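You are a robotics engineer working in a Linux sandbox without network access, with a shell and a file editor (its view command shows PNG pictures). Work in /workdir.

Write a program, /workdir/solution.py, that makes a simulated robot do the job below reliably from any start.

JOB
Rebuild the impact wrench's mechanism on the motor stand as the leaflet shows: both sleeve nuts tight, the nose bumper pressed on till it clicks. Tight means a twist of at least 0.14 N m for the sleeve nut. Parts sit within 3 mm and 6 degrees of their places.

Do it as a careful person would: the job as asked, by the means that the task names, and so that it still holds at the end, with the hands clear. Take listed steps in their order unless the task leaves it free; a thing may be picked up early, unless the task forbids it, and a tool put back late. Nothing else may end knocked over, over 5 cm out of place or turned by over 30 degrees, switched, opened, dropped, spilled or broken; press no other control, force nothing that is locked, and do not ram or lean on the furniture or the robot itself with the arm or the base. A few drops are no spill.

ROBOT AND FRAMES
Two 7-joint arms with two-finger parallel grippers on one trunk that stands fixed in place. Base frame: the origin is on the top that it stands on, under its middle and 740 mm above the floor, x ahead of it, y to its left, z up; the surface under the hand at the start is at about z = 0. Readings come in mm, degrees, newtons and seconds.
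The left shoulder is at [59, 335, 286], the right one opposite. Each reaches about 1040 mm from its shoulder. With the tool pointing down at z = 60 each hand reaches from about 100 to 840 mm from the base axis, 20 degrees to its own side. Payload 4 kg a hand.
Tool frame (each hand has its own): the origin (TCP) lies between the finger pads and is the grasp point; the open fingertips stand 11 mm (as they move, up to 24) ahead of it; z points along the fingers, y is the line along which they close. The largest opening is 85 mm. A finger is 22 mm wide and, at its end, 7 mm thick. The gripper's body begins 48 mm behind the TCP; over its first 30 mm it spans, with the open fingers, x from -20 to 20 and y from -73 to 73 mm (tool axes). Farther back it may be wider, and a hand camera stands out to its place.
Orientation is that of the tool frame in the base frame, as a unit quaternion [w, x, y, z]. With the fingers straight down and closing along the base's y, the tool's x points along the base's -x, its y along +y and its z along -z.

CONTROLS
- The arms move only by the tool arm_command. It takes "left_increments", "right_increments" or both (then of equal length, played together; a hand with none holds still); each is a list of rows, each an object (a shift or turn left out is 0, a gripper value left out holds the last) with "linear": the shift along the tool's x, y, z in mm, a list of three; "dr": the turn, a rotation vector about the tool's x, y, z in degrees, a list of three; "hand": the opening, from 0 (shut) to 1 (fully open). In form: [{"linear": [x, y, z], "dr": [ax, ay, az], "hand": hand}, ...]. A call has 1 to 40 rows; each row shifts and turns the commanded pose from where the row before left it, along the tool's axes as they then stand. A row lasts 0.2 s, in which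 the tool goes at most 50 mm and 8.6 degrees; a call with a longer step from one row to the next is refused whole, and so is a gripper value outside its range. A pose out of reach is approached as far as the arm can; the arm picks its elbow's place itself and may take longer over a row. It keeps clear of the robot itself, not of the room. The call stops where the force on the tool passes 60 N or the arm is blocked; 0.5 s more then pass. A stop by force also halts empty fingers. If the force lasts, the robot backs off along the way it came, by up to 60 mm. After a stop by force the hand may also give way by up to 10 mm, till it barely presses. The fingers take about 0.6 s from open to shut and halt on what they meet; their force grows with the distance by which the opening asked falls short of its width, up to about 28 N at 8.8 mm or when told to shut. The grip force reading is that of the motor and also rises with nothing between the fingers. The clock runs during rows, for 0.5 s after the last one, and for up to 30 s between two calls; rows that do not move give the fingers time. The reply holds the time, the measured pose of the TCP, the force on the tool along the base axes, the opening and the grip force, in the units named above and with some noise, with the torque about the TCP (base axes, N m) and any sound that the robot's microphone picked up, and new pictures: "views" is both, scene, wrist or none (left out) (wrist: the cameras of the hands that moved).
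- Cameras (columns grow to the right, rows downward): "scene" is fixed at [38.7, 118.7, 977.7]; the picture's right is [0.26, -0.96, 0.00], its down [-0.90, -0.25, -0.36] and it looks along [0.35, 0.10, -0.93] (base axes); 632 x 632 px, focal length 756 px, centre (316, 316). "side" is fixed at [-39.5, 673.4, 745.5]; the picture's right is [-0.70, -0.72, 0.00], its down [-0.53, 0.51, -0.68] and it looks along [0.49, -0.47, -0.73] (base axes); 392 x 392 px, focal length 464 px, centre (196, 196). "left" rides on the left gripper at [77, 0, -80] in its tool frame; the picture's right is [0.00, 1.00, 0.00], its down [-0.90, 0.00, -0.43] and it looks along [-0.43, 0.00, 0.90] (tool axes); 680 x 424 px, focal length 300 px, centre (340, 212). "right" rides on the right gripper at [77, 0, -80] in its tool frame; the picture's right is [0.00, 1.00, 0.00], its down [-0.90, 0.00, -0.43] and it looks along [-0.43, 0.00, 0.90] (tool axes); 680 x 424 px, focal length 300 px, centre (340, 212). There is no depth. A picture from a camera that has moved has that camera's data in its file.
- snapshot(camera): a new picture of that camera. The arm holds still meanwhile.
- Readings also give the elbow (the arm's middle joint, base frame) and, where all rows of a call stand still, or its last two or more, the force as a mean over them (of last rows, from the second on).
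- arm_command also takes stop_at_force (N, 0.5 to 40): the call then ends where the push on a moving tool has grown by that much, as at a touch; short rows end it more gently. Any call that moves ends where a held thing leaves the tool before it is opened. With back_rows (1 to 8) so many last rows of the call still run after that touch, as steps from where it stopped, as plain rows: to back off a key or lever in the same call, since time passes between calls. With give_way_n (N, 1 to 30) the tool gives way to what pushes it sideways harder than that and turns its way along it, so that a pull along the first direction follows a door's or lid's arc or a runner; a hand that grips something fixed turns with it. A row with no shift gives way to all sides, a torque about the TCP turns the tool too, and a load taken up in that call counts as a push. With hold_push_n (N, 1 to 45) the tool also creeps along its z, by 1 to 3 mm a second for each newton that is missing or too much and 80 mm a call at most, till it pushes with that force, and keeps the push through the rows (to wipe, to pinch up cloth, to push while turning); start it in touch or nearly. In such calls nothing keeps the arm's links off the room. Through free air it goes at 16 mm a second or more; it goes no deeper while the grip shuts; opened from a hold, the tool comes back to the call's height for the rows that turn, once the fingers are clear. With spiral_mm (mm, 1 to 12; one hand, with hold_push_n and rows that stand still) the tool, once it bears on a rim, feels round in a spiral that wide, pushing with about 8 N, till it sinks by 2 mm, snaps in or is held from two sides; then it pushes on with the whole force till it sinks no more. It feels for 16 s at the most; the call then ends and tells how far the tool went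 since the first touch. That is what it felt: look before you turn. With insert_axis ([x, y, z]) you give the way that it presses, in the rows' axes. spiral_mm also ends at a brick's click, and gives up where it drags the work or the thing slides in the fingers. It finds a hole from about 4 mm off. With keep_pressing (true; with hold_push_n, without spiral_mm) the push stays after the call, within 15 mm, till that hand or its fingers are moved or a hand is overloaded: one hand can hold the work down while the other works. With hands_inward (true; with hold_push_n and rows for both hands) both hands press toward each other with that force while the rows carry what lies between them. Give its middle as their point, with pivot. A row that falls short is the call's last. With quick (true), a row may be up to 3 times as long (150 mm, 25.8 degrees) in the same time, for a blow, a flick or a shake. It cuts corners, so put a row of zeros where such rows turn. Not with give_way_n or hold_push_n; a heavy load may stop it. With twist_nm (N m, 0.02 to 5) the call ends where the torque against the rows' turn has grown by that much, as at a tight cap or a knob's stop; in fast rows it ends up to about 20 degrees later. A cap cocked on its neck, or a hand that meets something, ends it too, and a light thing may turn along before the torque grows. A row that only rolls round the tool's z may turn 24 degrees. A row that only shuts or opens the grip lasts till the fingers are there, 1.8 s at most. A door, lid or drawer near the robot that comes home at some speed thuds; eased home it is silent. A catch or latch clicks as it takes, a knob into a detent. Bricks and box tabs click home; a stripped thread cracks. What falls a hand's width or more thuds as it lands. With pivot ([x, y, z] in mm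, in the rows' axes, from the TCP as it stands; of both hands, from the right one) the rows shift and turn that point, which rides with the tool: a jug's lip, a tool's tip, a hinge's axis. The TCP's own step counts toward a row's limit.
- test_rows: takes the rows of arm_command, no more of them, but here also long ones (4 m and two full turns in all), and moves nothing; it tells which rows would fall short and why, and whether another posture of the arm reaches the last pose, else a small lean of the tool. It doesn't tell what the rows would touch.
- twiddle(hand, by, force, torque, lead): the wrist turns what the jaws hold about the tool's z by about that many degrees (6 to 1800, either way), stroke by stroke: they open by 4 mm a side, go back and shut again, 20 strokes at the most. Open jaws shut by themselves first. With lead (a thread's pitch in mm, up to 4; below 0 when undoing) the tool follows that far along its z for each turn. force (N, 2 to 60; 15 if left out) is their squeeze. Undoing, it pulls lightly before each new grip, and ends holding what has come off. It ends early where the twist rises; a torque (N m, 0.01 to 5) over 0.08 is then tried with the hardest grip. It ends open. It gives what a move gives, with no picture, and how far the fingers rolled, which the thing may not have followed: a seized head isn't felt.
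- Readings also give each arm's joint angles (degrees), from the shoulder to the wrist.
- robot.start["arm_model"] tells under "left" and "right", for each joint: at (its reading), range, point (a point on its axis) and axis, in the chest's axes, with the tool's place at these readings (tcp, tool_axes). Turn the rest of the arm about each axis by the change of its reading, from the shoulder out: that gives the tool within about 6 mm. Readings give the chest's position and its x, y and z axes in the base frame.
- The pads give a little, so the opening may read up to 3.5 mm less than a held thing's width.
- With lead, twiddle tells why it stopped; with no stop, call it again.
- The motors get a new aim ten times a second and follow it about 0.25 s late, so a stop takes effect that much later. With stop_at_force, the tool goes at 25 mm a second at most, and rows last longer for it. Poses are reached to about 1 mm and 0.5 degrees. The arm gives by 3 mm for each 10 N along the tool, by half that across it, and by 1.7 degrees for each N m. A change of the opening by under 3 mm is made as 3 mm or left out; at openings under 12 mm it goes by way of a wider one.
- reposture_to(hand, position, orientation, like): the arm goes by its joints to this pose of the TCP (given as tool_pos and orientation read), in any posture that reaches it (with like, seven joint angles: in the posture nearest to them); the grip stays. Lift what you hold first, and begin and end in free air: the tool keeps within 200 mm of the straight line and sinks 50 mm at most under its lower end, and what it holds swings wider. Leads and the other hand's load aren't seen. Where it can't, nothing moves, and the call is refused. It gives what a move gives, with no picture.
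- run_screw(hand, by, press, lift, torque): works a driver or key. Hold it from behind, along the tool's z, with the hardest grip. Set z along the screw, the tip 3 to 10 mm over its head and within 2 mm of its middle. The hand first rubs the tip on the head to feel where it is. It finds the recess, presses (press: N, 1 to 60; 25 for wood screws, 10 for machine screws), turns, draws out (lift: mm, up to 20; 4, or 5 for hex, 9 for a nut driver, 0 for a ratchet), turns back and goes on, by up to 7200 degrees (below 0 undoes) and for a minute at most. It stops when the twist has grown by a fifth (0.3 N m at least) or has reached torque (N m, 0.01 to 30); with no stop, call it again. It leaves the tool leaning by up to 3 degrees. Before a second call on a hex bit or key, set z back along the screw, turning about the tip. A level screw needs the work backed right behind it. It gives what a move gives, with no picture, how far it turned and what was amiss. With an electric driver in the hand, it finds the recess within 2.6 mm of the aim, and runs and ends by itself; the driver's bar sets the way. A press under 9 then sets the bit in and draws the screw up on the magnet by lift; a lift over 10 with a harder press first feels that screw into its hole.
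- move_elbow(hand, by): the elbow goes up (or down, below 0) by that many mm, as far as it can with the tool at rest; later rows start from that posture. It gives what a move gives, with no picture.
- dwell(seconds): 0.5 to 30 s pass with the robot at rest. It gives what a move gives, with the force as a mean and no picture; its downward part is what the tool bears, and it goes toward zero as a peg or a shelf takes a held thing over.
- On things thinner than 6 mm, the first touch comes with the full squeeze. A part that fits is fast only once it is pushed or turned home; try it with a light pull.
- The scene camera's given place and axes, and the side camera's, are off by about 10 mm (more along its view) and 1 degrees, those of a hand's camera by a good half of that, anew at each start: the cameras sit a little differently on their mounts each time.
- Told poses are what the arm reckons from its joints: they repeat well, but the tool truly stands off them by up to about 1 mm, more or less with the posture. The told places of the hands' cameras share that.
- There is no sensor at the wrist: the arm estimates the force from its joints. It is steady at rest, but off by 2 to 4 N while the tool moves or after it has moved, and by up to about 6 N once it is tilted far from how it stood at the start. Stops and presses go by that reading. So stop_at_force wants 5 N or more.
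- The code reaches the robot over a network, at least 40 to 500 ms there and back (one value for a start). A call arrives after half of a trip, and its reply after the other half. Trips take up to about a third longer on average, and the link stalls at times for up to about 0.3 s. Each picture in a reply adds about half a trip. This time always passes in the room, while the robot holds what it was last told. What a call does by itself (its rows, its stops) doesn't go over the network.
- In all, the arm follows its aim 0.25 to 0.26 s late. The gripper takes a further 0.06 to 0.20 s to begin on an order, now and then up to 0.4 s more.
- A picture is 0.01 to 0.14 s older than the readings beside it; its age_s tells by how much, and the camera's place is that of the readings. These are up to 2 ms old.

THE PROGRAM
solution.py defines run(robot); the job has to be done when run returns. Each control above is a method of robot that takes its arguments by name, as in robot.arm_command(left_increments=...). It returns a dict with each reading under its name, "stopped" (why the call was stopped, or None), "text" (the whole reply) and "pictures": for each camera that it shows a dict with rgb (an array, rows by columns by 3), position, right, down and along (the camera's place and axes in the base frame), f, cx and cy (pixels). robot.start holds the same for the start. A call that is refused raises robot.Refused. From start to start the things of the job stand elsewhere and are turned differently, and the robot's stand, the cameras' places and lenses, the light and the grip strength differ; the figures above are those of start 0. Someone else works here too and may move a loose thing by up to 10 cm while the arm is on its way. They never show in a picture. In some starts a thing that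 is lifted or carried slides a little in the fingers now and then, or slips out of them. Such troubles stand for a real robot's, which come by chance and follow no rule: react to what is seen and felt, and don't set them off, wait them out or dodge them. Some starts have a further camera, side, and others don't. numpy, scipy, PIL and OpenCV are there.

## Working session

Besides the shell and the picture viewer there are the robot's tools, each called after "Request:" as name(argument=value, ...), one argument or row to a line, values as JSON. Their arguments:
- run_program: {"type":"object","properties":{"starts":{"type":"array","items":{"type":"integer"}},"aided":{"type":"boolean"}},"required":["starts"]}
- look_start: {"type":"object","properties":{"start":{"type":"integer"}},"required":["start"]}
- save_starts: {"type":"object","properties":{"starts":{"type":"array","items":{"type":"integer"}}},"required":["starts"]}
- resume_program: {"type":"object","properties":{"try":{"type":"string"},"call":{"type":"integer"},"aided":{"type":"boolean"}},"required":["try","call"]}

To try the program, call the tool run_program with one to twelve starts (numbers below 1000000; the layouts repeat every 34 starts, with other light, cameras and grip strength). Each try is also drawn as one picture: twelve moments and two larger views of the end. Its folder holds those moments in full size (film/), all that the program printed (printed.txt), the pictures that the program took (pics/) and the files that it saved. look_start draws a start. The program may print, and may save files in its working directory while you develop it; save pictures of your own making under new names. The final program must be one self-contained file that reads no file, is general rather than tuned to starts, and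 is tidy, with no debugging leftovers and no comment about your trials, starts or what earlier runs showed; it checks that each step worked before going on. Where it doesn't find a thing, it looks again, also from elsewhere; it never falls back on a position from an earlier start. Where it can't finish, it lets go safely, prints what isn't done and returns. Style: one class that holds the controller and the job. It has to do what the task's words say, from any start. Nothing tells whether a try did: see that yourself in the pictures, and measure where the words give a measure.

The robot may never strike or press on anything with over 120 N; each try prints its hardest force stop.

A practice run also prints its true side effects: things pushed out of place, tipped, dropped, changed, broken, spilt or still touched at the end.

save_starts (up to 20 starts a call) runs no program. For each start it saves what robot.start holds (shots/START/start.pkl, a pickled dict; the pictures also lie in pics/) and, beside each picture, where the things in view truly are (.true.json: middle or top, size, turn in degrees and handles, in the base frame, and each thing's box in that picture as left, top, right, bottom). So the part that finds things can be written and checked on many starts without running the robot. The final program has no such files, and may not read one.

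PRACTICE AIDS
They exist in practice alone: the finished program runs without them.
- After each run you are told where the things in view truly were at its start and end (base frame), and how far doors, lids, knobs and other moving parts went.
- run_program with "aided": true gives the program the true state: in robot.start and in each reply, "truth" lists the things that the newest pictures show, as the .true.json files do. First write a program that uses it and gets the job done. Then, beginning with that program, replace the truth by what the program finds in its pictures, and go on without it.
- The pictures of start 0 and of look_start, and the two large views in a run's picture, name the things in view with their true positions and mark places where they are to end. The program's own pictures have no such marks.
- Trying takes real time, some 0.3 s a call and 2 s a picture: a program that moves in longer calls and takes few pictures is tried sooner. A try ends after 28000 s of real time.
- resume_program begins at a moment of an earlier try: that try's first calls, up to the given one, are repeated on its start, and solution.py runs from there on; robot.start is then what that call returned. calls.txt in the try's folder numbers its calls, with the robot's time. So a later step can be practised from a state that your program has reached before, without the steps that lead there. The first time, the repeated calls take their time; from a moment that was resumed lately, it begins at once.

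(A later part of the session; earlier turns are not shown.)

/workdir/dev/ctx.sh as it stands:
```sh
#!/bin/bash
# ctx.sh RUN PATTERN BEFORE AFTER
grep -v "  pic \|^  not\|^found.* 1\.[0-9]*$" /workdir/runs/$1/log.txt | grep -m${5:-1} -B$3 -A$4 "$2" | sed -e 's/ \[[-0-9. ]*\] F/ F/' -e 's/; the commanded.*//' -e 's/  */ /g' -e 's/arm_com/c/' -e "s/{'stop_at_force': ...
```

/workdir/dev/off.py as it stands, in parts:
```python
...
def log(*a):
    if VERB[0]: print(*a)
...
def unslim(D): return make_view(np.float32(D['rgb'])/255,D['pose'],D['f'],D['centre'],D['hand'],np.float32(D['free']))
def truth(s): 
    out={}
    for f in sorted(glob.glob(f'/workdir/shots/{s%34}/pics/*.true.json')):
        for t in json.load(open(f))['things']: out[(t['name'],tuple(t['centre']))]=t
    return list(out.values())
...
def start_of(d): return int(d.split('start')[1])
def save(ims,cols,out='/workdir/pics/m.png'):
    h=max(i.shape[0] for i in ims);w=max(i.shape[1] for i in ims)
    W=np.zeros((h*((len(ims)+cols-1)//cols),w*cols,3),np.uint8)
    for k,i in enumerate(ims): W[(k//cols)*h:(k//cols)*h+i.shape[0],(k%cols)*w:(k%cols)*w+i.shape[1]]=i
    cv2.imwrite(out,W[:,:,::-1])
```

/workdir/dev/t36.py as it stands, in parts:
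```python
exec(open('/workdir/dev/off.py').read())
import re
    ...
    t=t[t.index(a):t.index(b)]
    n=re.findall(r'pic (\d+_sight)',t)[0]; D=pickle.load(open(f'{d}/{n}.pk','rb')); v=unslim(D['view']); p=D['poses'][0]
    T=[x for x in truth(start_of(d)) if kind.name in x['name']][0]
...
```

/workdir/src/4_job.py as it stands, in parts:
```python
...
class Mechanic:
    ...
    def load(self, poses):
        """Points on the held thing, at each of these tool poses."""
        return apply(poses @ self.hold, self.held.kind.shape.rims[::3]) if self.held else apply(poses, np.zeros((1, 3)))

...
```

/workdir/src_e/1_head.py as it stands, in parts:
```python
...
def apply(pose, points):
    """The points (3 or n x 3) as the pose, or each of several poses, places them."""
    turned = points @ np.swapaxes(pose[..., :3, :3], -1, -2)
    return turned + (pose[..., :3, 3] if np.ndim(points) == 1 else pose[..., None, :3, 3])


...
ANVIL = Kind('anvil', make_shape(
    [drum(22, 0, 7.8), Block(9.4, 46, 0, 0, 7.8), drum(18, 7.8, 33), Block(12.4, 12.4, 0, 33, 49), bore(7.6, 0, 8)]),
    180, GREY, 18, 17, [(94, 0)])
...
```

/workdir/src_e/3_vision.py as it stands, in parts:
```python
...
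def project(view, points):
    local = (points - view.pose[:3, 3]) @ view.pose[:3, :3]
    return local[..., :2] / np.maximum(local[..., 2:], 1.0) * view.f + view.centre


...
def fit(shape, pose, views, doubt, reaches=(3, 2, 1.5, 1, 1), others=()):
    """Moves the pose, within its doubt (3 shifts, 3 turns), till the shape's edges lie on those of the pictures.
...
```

Request:
run_program(
  starts=[84,86,87,88,89,93],
)

```text
start 84: the program ran to its end; ended at 1543 s after 573 calls; force stops 0; side effects: none; picture: runs/039_start84/film.png
truly, at the start (base frame, mm): motor stand middle [310.0, 138.0, 57.0], turned 103.0 degrees; sun gear middle [241.0, 323.0, 18.0], turned -89.0 degrees; planet gear middle [215.0, 171.0, 18.0], turned 40.0 degrees; planet gear middle [262.0, 356.0, 18.0], turned -116.0 degrees; planet gear middle [162.0, 352.0, 6.0], turned 156.0 degrees; ring gear middle [308.0, 259.0, 18.0], turned -90.0 degrees; cam shaft middle [308.0, 349.0, 43.0], turned -90.0 degrees; spring seat middle [276.0, 464.0, 19.0], turned 80.0 degrees; hammer spring middle [423.0, 295.0, 23.0], turned -81.0 degrees; impact hammer middle [401.0, 349.0, 26.0], turned -90.0 degrees; square drive anvil middle [202.0, -86.0, 37.0], turned -118.0 degrees; bronze bushing middle [167.0, 69.0, 12.0], turned -108.0 degrees; hammer case middle [396.0, -76.0, 60.0], turned -90.0 degrees; sleeve nut middle [308.0, -26.0, 55.0], turned -90.0 degrees; sleeve nut middle [308.0, -96.0, 55.0], turned -90.0 degrees; nose bumper middle [160.0, -146.0, 13.0], turned -69.0 degrees
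truly, at the end (base frame, mm): motor stand middle [310.0, 138.0, 57.0], turned 103.0 degrees; planet gear middle [296.0, 135.0, 88.0], turned 54.0 degrees; planet gear middle [314.0, 152.0, 88.0], turned -86.0 degrees; planet gear middle [320.0, 128.0, 88.0], turned 6.0 degrees; ring gear middle [310.0, 139.0, 88.0], turned 93.0 degrees; cam shaft middle [310.0, 138.0, 125.0], turned -17.0 degrees; spring seat middle [310.0, 138.0, 106.0], turned -166.0 degrees; hammer spring middle [310.0, 138.0, 115.0], turned -86.0 degrees; impact hammer middle [310.0, 138.0, 140.0], turned -78.0 degrees; square drive anvil middle [310.0, 138.0, 172.0], turned -78.0 degrees; bronze bushing middle [310.0, 138.0, 161.0], turned -130.0 degrees; hammer case middle [310.0, 138.0, 130.0], turned -77.0 degrees; sleeve nut middle [320.0, 93.0, 131.0], turned 21.0 degrees; sleeve nut middle [300.0, 183.0, 131.0], turned 3.0 degrees; nose bumper middle [310.0, 138.0, 173.0], turned -125.0 degrees
planet gear: it found no way there; nothing moved
planet gear: it slipped out of the fingers
spring seat: it slipped out of the fingers
Done.

start 86: the program ran to its end; ended at 1324 s after 530 calls; force stops 0; side effects: none; picture: runs/039_start86/film.png
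truly, at the start (base frame, mm): motor stand middle [381.0, 114.0, 57.0], turned -90.0 degrees; sun gear middle [278.0, 393.0, 18.0], turned -155.0 degrees; planet gear middle [275.0, 240.0, 18.0], turned -28.0 degrees; planet gear middle [169.0, 359.0, 6.0], turned -129.0 degrees; planet gear middle [295.0, 187.0, 18.0], turned -142.0 degrees; ring gear middle [479.0, 54.0, 18.0], turned -97.0 degrees; cam shaft middle [435.0, 366.0, 43.0], turned 132.0 degrees; spring seat middle [306.0, 484.0, 14.0], turned 144.0 degrees; hammer spring middle [487.0, 281.0, 23.0], turned -55.0 degrees; impact hammer middle [411.0, 284.0, 26.0], turned -122.0 degrees; square drive anvil middle [227.0, -16.0, 37.0], turned -14.0 degrees; bronze bushing middle [309.0, -79.0, 18.0], turned -118.0 degrees; hammer case middle [446.0, -76.0, 60.0], turned -90.0 degrees; sleeve nut middle [358.0, -26.0, 55.0], turned -90.0 degrees; sleeve nut middle [358.0, -96.0, 55.0], turned -90.0 degrees; nose bumper middle [161.0, 57.0, 7.0], turned 44.0 degrees
truly, at the end (base frame, mm): motor stand middle [381.0, 114.0, 57.0], turned -90.0 degrees; planet gear middle [395.0, 114.0, 88.0], turned -82.0 degrees; ring gear middle [380.0, 114.0, 88.0], turned -120.0 degrees; cam shaft middle [381.0, 114.0, 125.0], turned -90.0 degrees; spring seat middle [380.0, 114.0, 106.0], turned -59.0 degrees; hammer spring middle [380.0, 114.0, 115.0], turned 43.0 degrees; impact hammer middle [380.0, 114.0, 140.0], turned -90.0 degrees; square drive anvil middle [381.0, 114.0, 172.0], turned 90.0 degrees; bronze bushing middle [381.0, 114.0, 161.0], turned 127.0 degrees; hammer case middle [381.0, 114.0, 130.0], turned 89.0 degrees; sleeve nut middle [381.0, 160.0, 131.0], turned -88.0 degrees; sleeve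 nut middle [381.0, 68.0, 131.0], turned 156.0 degrees; nose bumper middle [381.0, 114.0, 173.0], turned -169.0 degrees
ring gear: it slipped out of the fingers
nose bumper: the fingers did not close on it
Done.

start 87: the program ran to its end; ended at 1488 s after 513 calls; force stops 0; side effects: none; picture: runs/039_start87/film.png
truly, at the start (base frame, mm): motor stand middle [359.0, 54.0, 57.0], turned -64.0 degrees; sun gear middle [285.0, 281.0, 18.0], turned -64.0 degrees; planet gear middle [375.0, 373.0, 18.0], turned -129.0 degrees; planet gear middle [211.0, 314.0, 6.0], turned 128.0 degrees; planet gear middle [245.0, 355.0, 18.0], turned -150.0 degrees; ring gear middle [374.0, 201.0, 18.0], turned 171.0 degrees; cam shaft middle [358.0, 299.0, 43.0], turned -90.0 degrees; spring seat middle [307.0, 382.0, 19.0], turned -25.0 degrees; hammer spring middle [489.0, 127.0, 23.0], turned -49.0 degrees; impact hammer middle [478.0, 280.0, 26.0], turned -179.0 degrees; square drive anvil middle [258.0, -340.0, 10.0], turned 59.0 degrees; bronze bushing middle [279.0, -103.0, 18.0], turned 157.0 degrees; hammer case middle [446.0, -126.0, 60.0], turned -90.0 degrees; sleeve nut middle [358.0, -76.0, 55.0], turned -90.0 degrees; sleeve nut middle [358.0, -146.0, 55.0], turned -90.0 degrees; nose bumper middle [181.0, -64.0, 7.0], turned 143.0 degrees
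truly, at the end (base frame, mm): motor stand middle [359.0, 54.0, 57.0], turned -64.0 degrees; planet gear middle [358.0, 40.0, 88.0], turned -112.0 degrees; planet gear middle [372.0, 60.0, 88.0], turned 74.0 degrees; planet gear middle [347.0, 62.0, 88.0], turned -104.0 degrees; ring gear middle [359.0, 54.0, 88.0], turned 123.0 degrees; cam shaft middle [359.0, 54.0, 125.0], turned -64.0 degrees; spring seat middle [359.0, 54.0, 106.0], turned 110.0 degrees; hammer spring middle [358.0, 53.0, 115.0], turned 172.0 degrees; impact hammer middle [359.0, 54.0, 140.0], turned 117.0 degrees; square drive anvil middle [359.0, 54.0, 172.0], turned -63.0 degrees; bronze bushing middle [359.0, 54.0, 161.0], turned -112.0 degrees; hammer case middle [359.0, 54.0, 130.0], turned -64.0 degrees; sleeve nut middle [338.0, 95.0, 131.0], turned -3.0 degrees; sleeve nut middle [379.0, 13.0, 131.0], turned -177.0 degrees; nose bumper middle [359.0, 54.0, 173.0], turned 177.0 degrees
Done.

start 88: the program ran to its end; ended at 1255 s after 544 calls; force stops 0; side effects: none; picture: runs/039_start88/film.png
truly, at the start (base frame, mm): motor stand middle [381.0, 164.0, 57.0], turned -90.0 degrees; sun gear middle [341.0, 519.0, 18.0], turned 67.0 degrees; planet gear middle [162.0, 383.0, 6.0], turned 79.0 degrees; planet gear middle [375.0, 539.0, 6.0], turned 34.0 degrees; planet gear middle [319.0, 467.0, 18.0], turned -15.0 degrees; ring gear middle [358.0, 309.0, 18.0], turned -90.0 degrees; cam shaft middle [443.0, 328.0, 43.0], turned -163.0 degrees; spring seat middle [219.0, 418.0, 16.0], turned 117.0 degrees; hammer spring middle [545.0, 407.0, 11.0], turned -18.0 degrees; impact hammer middle [465.0, 414.0, 26.0], turned -66.0 degrees; square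 drive anvil middle [248.0, 93.0, 37.0], turned -81.0 degrees; bronze bushing middle [150.0, 102.0, 6.0], turned 72.0 degrees; hammer case middle [446.0, -26.0, 60.0], turned -90.0 degrees; sleeve nut middle [358.0, 24.0, 55.0], turned -90.0 degrees; sleeve nut middle [358.0, -46.0, 55.0], turned -90.0 degrees; nose bumper middle [241.0, -43.0, 19.0], turned 92.0 degrees
truly, at the end (base frame, mm): motor stand middle [381.0, 164.0, 57.0], turned -90.0 degrees; sun gear middle [381.0, 165.0, 88.0], turned -65.0 degrees; planet gear middle [396.0, 164.0, 88.0], turned -40.0 degrees; planet gear middle [374.0, 152.0, 88.0], turned -177.0 degrees; planet gear middle [374.0, 177.0, 88.0], turned 173.0 degrees; ring gear middle [382.0, 165.0, 88.0], turned 179.0 degrees; cam shaft middle [381.0, 165.0, 125.0], turned 150.0 degrees; spring seat middle [381.0, 164.0, 106.0], turned -178.0 degrees; hammer spring middle [381.0, 164.0, 115.0], turned -176.0 degrees; impact hammer middle [381.0, 165.0, 140.0], turned -90.0 degrees; square drive anvil middle [382.0, 164.0, 172.0], turned 90.0 degrees; bronze bushing middle [382.0, 164.0, 161.0], turned -52.0 degrees; hammer case middle [382.0, 164.0, 130.0], turned 90.0 degrees; sleeve nut middle [381.0, 210.0, 131.0], turned -22.0 degrees; sleeve nut middle [381.0, 118.0, 131.0], turned 158.0 degrees; nose bumper middle [382.0, 164.0, 173.0], turned 95.0 degrees
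planet gear: it is no longer where it was
spring seat: it slipped out of the fingers
bronze bushing: it slipped out of the fingers
Done.

start 89: the program ran to its end; ended at 1168 s after 480 calls; force stops 0; side effects: none; picture: runs/039_start89/film.png
truly, at the start (base frame, mm): motor stand middle [381.0, -136.0, 57.0], turned -90.0 degrees; sun gear middle [269.0, 56.0, 18.0], turned 98.0 degrees; planet gear middle [172.0, 25.0, 6.0], turned 80.0 degrees; planet gear middle [262.0, -42.0, 18.0], turned -17.0 degrees; planet gear middle [214.0, 144.0, 6.0], turned -77.0 degrees; ring gear middle [356.0, 21.0, 18.0], turned 52.0 degrees; cam shaft middle [376.0, 99.0, 43.0], turned 94.0 degrees; spring seat middle [341.0, 195.0, 19.0], turned -112.0 degrees; hammer spring middle [481.0, -182.0, 23.0], turned 47.0 degrees; impact hammer middle [459.0, 76.0, 26.0], turned -55.0 degrees; square drive anvil middle [342.0, -448.0, 37.0], turned 7.0 degrees; bronze bushing middle [244.0, -297.0, 18.0], turned 124.0 degrees; hammer case middle [445.0, -286.0, 60.0], turned -118.0 degrees; sleeve nut middle [358.0, -276.0, 55.0], turned -90.0 degrees; sleeve nut middle [358.0, -346.0, 55.0], turned -90.0 degrees; nose bumper middle [221.0, -473.0, 16.0], turned 49.0 degrees
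truly, at the end (base frame, mm): motor stand middle [381.0, -136.0, 57.0], turned -90.0 degrees; sun gear middle [381.0, -136.0, 88.0], turned -59.0 degrees; planet gear middle [374.0, -123.0, 88.0], turned 120.0 degrees; planet gear middle [396.0, -136.0, 88.0], turned -116.0 degrees; planet gear middle [374.0, -148.0, 88.0], turned 59.0 degrees; ring gear middle [381.0, -136.0, 88.0], turned -13.0 degrees; cam shaft middle [381.0, -136.0, 125.0], turned 30.0 degrees; spring seat middle [381.0, -136.0, 106.0], turned -166.0 degrees; hammer spring middle [381.0, -136.0, 115.0], turned 37.0 degrees; impact hammer middle [382.0, -135.0, 140.0], turned -90.0 degrees; square drive anvil middle [381.0, -136.0, 172.0], turned 94.0 degrees; bronze bushing middle [381.0, -136.0, 161.0], turned -172.0 degrees; hammer case middle [381.0, -136.0, 130.0], turned 89.0 degrees; sleeve nut middle [381.0, -90.0, 131.0], turned -89.0 degrees; sleeve nut middle [381.0, -182.0, 131.0], turned 125.0 degrees; nose bumper middle [381.0, -136.0, 173.0], turned -103.0 degrees
Done.

start 93: the program ran to its end; ended at 1329 s after 496 calls; force stops 0; side effects: none; picture: runs/039_start93/film.png
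truly, at the start (base frame, mm): motor stand middle [381.0, 64.0, 57.0], turned -90.0 degrees; sun gear middle [181.0, 327.0, 6.0], turned -86.0 degrees; planet gear middle [299.0, 177.0, 18.0], turned -59.0 degrees; planet gear middle [362.0, 391.0, 18.0], turned -1.0 degrees; planet gear middle [354.0, 359.0, 18.0], turned 59.0 degrees; ring gear middle [370.0, 185.0, 18.0], turned -91.0 degrees; cam shaft middle [528.0, 318.0, 31.0], turned 140.0 degrees; spring seat middle [222.0, 356.0, 17.0], turned -99.0 degrees; hammer spring middle [335.0, 280.0, 23.0], turned 136.0 degrees; impact hammer middle [477.0, 155.0, 26.0], turned -98.0 degrees; square drive anvil middle [206.0, -104.0, 25.0], turned -176.0 degrees; bronze bushing middle [277.0, -100.0, 18.0], turned 95.0 degrees; hammer case middle [443.0, -72.0, 60.0], turned -19.0 degrees; sleeve nut middle [358.0, -76.0, 55.0], turned -90.0 degrees; sleeve nut middle [358.0, -146.0, 55.0], turned -90.0 degrees; nose bumper middle [340.0, -256.0, 19.0], turned 175.0 degrees
truly, at the end (base frame, mm): motor stand middle [381.0, 64.0, 57.0], turned -90.0 degrees; planet gear middle [374.0, 51.0, 88.0], turned -40.0 degrees; planet gear middle [374.0, 76.0, 88.0], turned -112.0 degrees; ring gear middle [381.0, 64.0, 88.0], turned -128.0 degrees; cam shaft middle [381.0, 64.0, 125.0], turned 150.0 degrees; spring seat middle [382.0, 64.0, 106.0], turned -171.0 degrees; hammer spring middle [382.0, 64.0, 115.0], turned 151.0 degrees; impact hammer middle [382.0, 64.0, 140.0], turned -90.0 degrees; square drive anvil middle [381.0, 64.0, 172.0], turned 90.0 degrees; hammer case middle [381.0, 64.0, 130.0], turned -91.0 degrees; sleeve nut middle [381.0, 110.0, 131.0], turned -49.0 degrees; sleeve nut middle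 [381.0, 18.0, 131.0], turned -26.0 degrees; nose bumper middle [381.0, 64.0, 173.0], turned -77.0 degrees
spring seat: the fingers did not close on it
Done.
```

```bash
cd /workdir && echo "== 84"; bash dev/ctx.sh 039_start84 "found no way" 7 8; echo "== 86"; bash dev/ctx.sh 039_start86 "did not close" 5 0; grep -A28 "did not close" runs/039_start86/log.txt | grep "^found\|^sight\|^plan" | head -3; echo "== 93";  bash dev/ctx.sh 039_start93 "did not close" 8 0; grep -A28 "did not close" runs/039_start93/log.txt | grep "^found\|^sight\|^plan" | head -3; echo "== 89"; awk '/===== anvil/{f=1} /===== bronze/{f=0} f' runs/039_start89/log.txt | grep "^sight\|^in hand\|^placing\|^on stand\|^stand\|pic\|^down\|^spiral" | sed 's/  */ /g' | tr '\n' ';'
```

```text
== 84
plan planet gear right False pitch 20 pick 20 w 14.9 26.9 merit 7.9
 > 357.4 l c 8 [369.1 437.7 300.4] F [1.6, -1.5, -1.1] Tz -0.19 w 21.6 0.2 
 > 362.5 l repostu 0 [329.6 329.7 380.1] F [1.9, 3.1, 2.2] Tz -0.06 w 21.6 0.1 
 > 365.7 l repostu 0 [419.7 324.4 910.1] F [-0.4, 3.0, 0.0] Tz -0.49 w 21.6 0.1 
 > 368.8 r repostu 0 [ 329.1 -330.3 379.6] F [1.5, 0.1, 1.9] Tz 0.21 w 85.3 0.1 
 > 370.8 r c 3 [ 329.6 -330.2 379.7] F [1.6, 0.2, 2.0] Tz 0.21 w 26.3 0.0 
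travel [181.89 345.54 85. ] None False
!!! it found no way there; nothing moved 
plan planet gear right False pitch 30 pick 30 w 14.9 21.9 merit 7.2
 > 384.9 r c 3 [ 329.6 -330.2 379.7] F [1.5, 0.1, 2.0] Tz 0.22 w 21.6 0.0 
travel [194. 341.18 80.15] 380 False
 > 386.4 r c 2 [ 316. -262.3 368.7] F [1.0, 1.9, 1.3] Tz 0.07 w 21.6 0.1 
 > 387.9 r c 2 [ 302.3 -195.6 357.3] F [1.5, -0.3, 1.4] Tz -0.07 w 21.6 0.1 
 > 389.4 r c 2 [ 288.4 -128.5 347.3] F [0.6, 0.3, 1.6] Tz 0.12 w 21.6 0.1 
 > 391.1 r c 3 [268.5 -27.3 330.3] F [0.4, 1.7, 2.9] Tz 0.05 w 21.6 0.2 
 > 393.0 r c 4 [241. 106.3 308.2] F [0.1, 0.5, 2.3] Tz -0.05 w 21.6 0.1 
== 86
 > 1185.0 r c 8 [160.4 57.4 86.6] F [-1.4, -0.9, 4.9] Tz 0.04 w 53.6 0.1 
sight nose bumper [ 0.2 0.46 -0. 0. 0. -0.02] 0.56 0.6 0.01
 > 1186.7 r c 3 [160.4 57.7 49.3] F [-0.7, -1.2, 2.2] Tz -0.03 w 53.6 0.1 
 > 1189.1 r c 8 feel [160. 58.1 26.6] F [-1.4, -2.6, 2.1] Tz 0.08 w 53.6 0.1 
 > 1190.8 r c 3 [159.9 58. 26.6] F [-1.5, -2.6, 2.3] Tz 0.09 w 30.7 0.0 
!!! the fingers did not close on it 
found nose bumper [162.4 115.1   6.2] 0 0.87
plan nose bumper left False pitch 10 pick 10 w 42 54 merit 13.8
sight nose bumper [-0.29 -0.74  0.01  0.    0.    0.08] 0.84 0.83 0.15
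== 93
 > 493.1 r c 4 [260.2 70.4 378.7] F [1.2, 0.9, 1.6] Tz 0.08 w 31.7 0.0 
 > 495.9 r c 6 [226.2 270.1 380.2] F [0.3, -1.4, -0.5] Tz -0.01 w 31.7 0.0 
 > 497.3 r c 2 [214.4 336.6 378.5] F [0.6, -1.4, 0.8] Tz 0.01 w 31.7 0.1 
 > 501.1 r c 15 [214.2 337.4 98.7] F [1.6, 0.1, 1.7] Tz 0.15 w 31.7 0.1 
sight spring seat [-0.6 1.13 0.3 1.83 0.44 1.68] 0.61 0.6 0.15
 > 503.2 r c 3 [214.1 346.6 63. ] F [0.2, 0.0, 1.6] Tz -0.05 w 31.7 0.0 
 > 505.7 r c 8 feel [215.2 352.6 40.7] F [1.8, 0.2, 3.9] Tz 0.11 w 31.3 0.1 
 > 507.3 r c 3 [214.7 354.2 46.1] F [0.2, -0.7, 6.3] Tz 0.08 w 0.0 20.1 
!!! the fingers did not close on it 
found spring seat [216.  366.4  14.4] 27 1.11
plan spring seat left False pitch 50 pick 23 w 37 49 merit 5.9
sight spring seat [ 0.09 -0.08  0.1  -0.63  0.86 -0.38] 0.74 0.74 0.15
== 89
plan anvil right True pitch 0 pick 0 w 18 30 merit 19.0;sight anvil [ 0.66 -0.85 -0.01 0. -0. -0.77] 0.78 0.79 0.12; pic 069_sight;in hand [-0.54 -0.22 -0. 0. 0.01 -0.86] 0.17; pic 070_hand;placing 180 10.1;in hand [ 0.36 -0.17 -0. -0.01 0. 1.66] 0.29; pic 071_hand;stand [-0.26 0.16 -0. -0. 0. 0.04] 0.48; pic 072_stand;in hand [-0.03 -0.01 -0. -0.01 0. 0.07] 0.24; pic 073_hand;stand [ 0.07 -0.3 -0. -0. 0. -0.08] 0.44; pic 074_stand;down at -0.7;on stand [(-0.8, 0.55), (5.6, 0.42)]; pic 075_sits;
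```

```bash
cd /workdir && python3 dev/sh.py 039_start89 069_ 070_ 071_ 075_ -s 340 -p 1.2
```

```text
(no output)
```

View /workdir/pics/m.png

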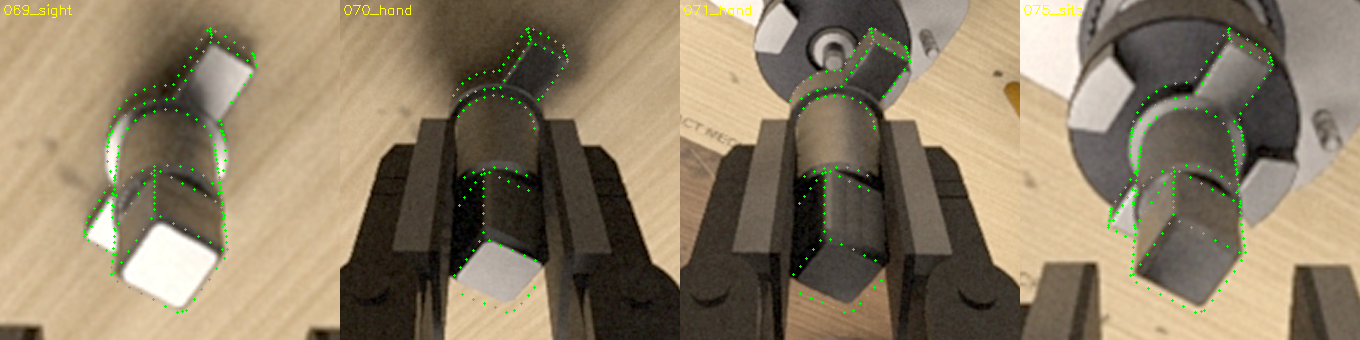

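```bash
cd /workdir && cat > dev/t37.py <<'E'
exec(open('/workdir/dev/off.py').read())
import re
yaw=lambda p:np.degrees(np.arctan2(p[1,0],p[0,0]))
for d in sorted(glob.glob('/workdir/runs/03[7-9]*')):
    t=open(d+'/log.txt').read(); T=[x for x in truth(start_of(d)) if 'stand' in x['name']][0]; out=[]
    u=t[t.index('===== anvil'):t.index('===== bronze')]
    D=pickle.load(open(f"{d}/{re.findall(r'pic (\d+_sits)',u)[-1]}.pk",'rb')); p=D['poses'][0]
    e=lambda q:round(float((yaw(q)-T['yaw']+90)%180-90),1)
    u=t[t.index('===== bronze'):]; 
    u=u[:u.index('===== sleeve')]
    for n in re.findall(r'pic (\d+_(?:stand|sits))',u)[:-1]:
        D=pickle.load(open(f'{d}/{n}.pk','rb')); v=unslim(D['view'])
        q,s=fit(ANVIL.shape,p,[v],[1,1,.5,.3,.3,6],(3,2,1.5,1,1)); out.append((n[4:],e(q),round(s,2)))
    print(d[-12:],e(p),out)
E
python3 dev/t37.py | cut -c1-200
```

```text
037_start112 1.6 [('stand', 1.4, 0.41), ('stand', 1.4, 0.36), ('sits', 1.7, 0.32), ('stand', 1.3, 0.06), ('stand', 0.8, 0.04)]
/037_start40 -0.5 [('stand', -0.6, 0.38), ('stand', -0.7, 0.29), ('sits', -0.4, 0.3), ('stand', -0.1, 0.09), ('stand', -0.7, 0.07)]
/037_start78 0.2 [('stand', -0.6, 0.42), ('stand', -0.0, 0.39), ('sits', 0.3, 0.34), ('stand', 0.6, 0.09), ('stand', 0.3, 0.03)]
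/037_start97 -0.2 [('stand', -0.3, 0.4), ('stand', -0.7, 0.36), ('sits', -2.9, 0.27), ('stand', -1.7, 0.09), ('stand', 1.3, 0.05)]
/038_start70 0.8 [('stand', 1.1, 0.31), ('stand', 0.7, 0.26), ('sits', 1.3, 0.24), ('stand', 1.4, 0.1), ('stand', 0.3, 0.09)]
/038_start73 0.1 [('stand', -0.7, 0.32), ('stand', -0.3, 0.24), ('sits', -0.7, 0.27), ('stand', 1.9, 0.08), ('stand', 0.7, 0.03)]
/038_start76 -0.2 [('stand', 0.0, 0.39), ('stand', -0.0, 0.28), ('sits', 0.5, 0.34), ('stand', 1.6, 0.05), ('stand', -0.2, 0.01)]
/038_start77 -0.2 [('stand', -0.2, 0.38), ('stand', -0.5, 0.08), ('stand', -0.4, 0.06)]
/038_start80 1.4 [('stand', -0.1, 0.36), ('stand', -0.1, 0.32), ('sits', 0.4, 0.31), ('stand', 1.0, 0.04), ('stand', 1.1, 0.02)]
/038_start82 -0.1 [('stand', -0.0, 0.24), ('stand', -1.3, 0.24), ('sits', -0.5, 0.27), ('stand', -1.0, 0.09), ('stand', -0.9, 0.08)]
/039_start84 -0.8 [('stand', -0.6, 0.48), ('stand', -0.7, 0.39), ('sits', -0.7, 0.35), ('stand', -1.2, 0.08), ('stand', -0.4, 0.07)]
/039_start86 0.0 [('stand', -0.3, 0.38), ('stand', -0.3, 0.31), ('sits', -0.3, 0.35), ('stand', -0.0, 0.01), ('stand', 0.1, 0.02)]
/039_start87 -0.3 [('stand', 0.5, 0.4), ('stand', 0.4, 0.32), ('sits', 0.4, 0.32), ('stand', 1.0, 0.04), ('stand', 1.7, 0.04)]
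/039_start88 0.4 [('stand', 2.9, 0.37), ('stand', -2.2, 0.28), ('sits', 0.5, 0.35), ('stand', -0.0, 0.06), ('stand', 0.3, 0.01)]
/039_start89 0.3 [('stand', 0.2, 0.37), ('stand', 1.1, 0.3), ('sits', 0.4, 0.28), ('stand', 0.0, 0.05), ('stand', 0.8, 0.03)]
/039_start93 0.7 [('stand', 0.2, 0.34), ('stand', 0.5, 0.32), ('sits', 0.3, 0.3), ('stand', -0.6, 0.07), ('stand', -0.0, 0.06)]
```

```bash
cd /workdir && awk '/===== hammer case/{f=1} f' runs/039_start89/log.txt | grep "=====\|^down\|^spiral\|^placing\|^touch\|^pressed\|^twiddle\|^on stand\|pic.*sits" | sed 's/  */ /g' | tr '\n' ';' | cut -c1-1200; echo; cat > dev/t38.py <<'E'
exec(open('/workdir/dev/off.py').read())
import re
d='/workdir/runs/039_start89'; t=open(d+'/log.txt').read(); u=t[t.index('===== anvil'):t.index('===== bronze')]
p=pickle.load(open(f"{d}/{re.findall(r'pic (\d+_sits)',u)[-1]}.pk",'rb'))['poses'][0]
ims=[]
for n in re.findall(r'pic (\d+_(?:sits|stand))',t[t.index('===== hammer case'):])[2:]:
    D=pickle.load(open(f'{d}/{n}.pk','rb')); v=unslim(D['view']); 
    sq=apply(p,np.array([[6.2,6.2,48.5],[6.2,-6.2,48.5],[-6.2,-6.2,48.5],[-6.2,6.2,48.5]])); E=project(v,sq); c=E.mean(0); s=170/(np.ptp(E,axis=0).max()*1.6); M=np.array([[s,0,85-s*c[0]],[0,s,85-s*c[1]]])
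    im=np.uint8(255*np.clip(cv2.warpAffine(v.image,M,(170,170),flags=cv2.INTER_CUBIC),0,1)**.6); cv2.polylines(im,[np.int32(E@M[:,:2].T+M[:,2])],True,(0,255,0),1)
    cv2.putText(im,n,(3,14),0,.45,(255,255,0),1); ims.append(im)
save(ims,7)
E
python3 dev/t38.py
```

```text
===== hammer case;placing 0 3.8;down at 17.1;spiral -0.2 None;on stand [(-0.4, 0.67), (19.7, 0.29), (36.6, 0.2), (71.5, 0.11), (114.5, 0.02)]; pic 092_sits;===== sleeve nut;placing 110 7.2;down at 0.1;twiddle 3.8 ;twiddle 0.6 ;twiddle 0.6 the twist at the wrist rose to the torque asked for;on stand [(-0.0, 0.93), (10.5, 0.36)]; pic 099_sits;===== sleeve nut;placing -30 6.4;down at 0.3;twiddle 3.1 ;twiddle 1.7 ;twiddle 0.2 the twist at the wrist rose to the torque asked for;on stand [(0.2, 1.02), (10.6, 0.67)]; pic 106_sits;===== nose bumper;placing -55 4.8;down at -3.7;on stand [(0.7, 0.51), (5.8, 0.36), (10.2, 0.26), (30.3, 0.14)]; pic 112_sits;touch 0.0;pressed -2.0 snap;
```

View /workdir/pics/m.png

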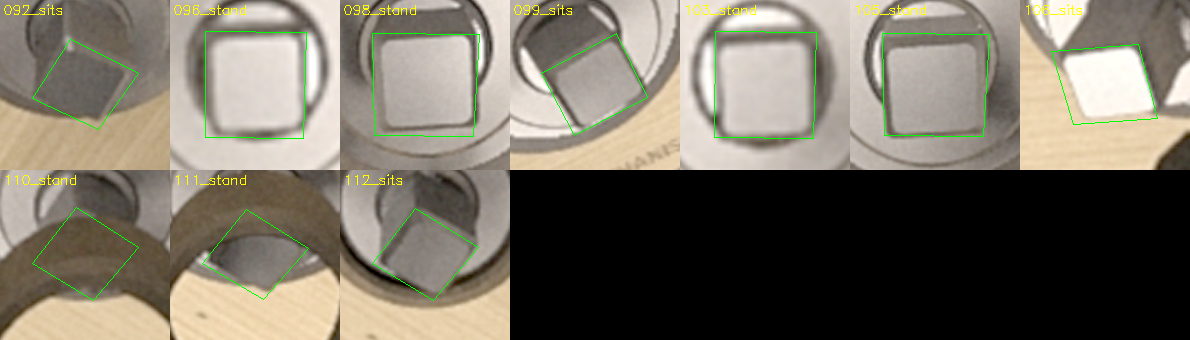

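```bash
cd /workdir; ls; wc -l src/*.py; cat build.py
```

```text
all.txt
build.py
dev
pics
runs
shots
solution.py
src
src_b
src_c
src_d
src_e
src_old
start0
  213 src/1_head.py
  150 src/2_arm.py
  398 src/3_vision.py
  887 src/4_job.py
   70 src/dev_tail.py
 1718 total
import sys,glob,re
dev=len(sys.argv)<2 or sys.argv[1]!='final'
text=''.join(open(f).read() for f in sorted(glob.glob('/workdir/src/[1-9]_*.py')))
if dev: text+='\n\n'+open('/workdir/src/dev_tail.py').read()
else: text=''.join(l for l in text.splitlines(True) if not l.rstrip().endswith('#D'))
compile(text,'solution.py','exec')
open('/workdir/solution.py','w').write(text)
print('dev' if dev else 'final',text.count('\n'),'lines')
```

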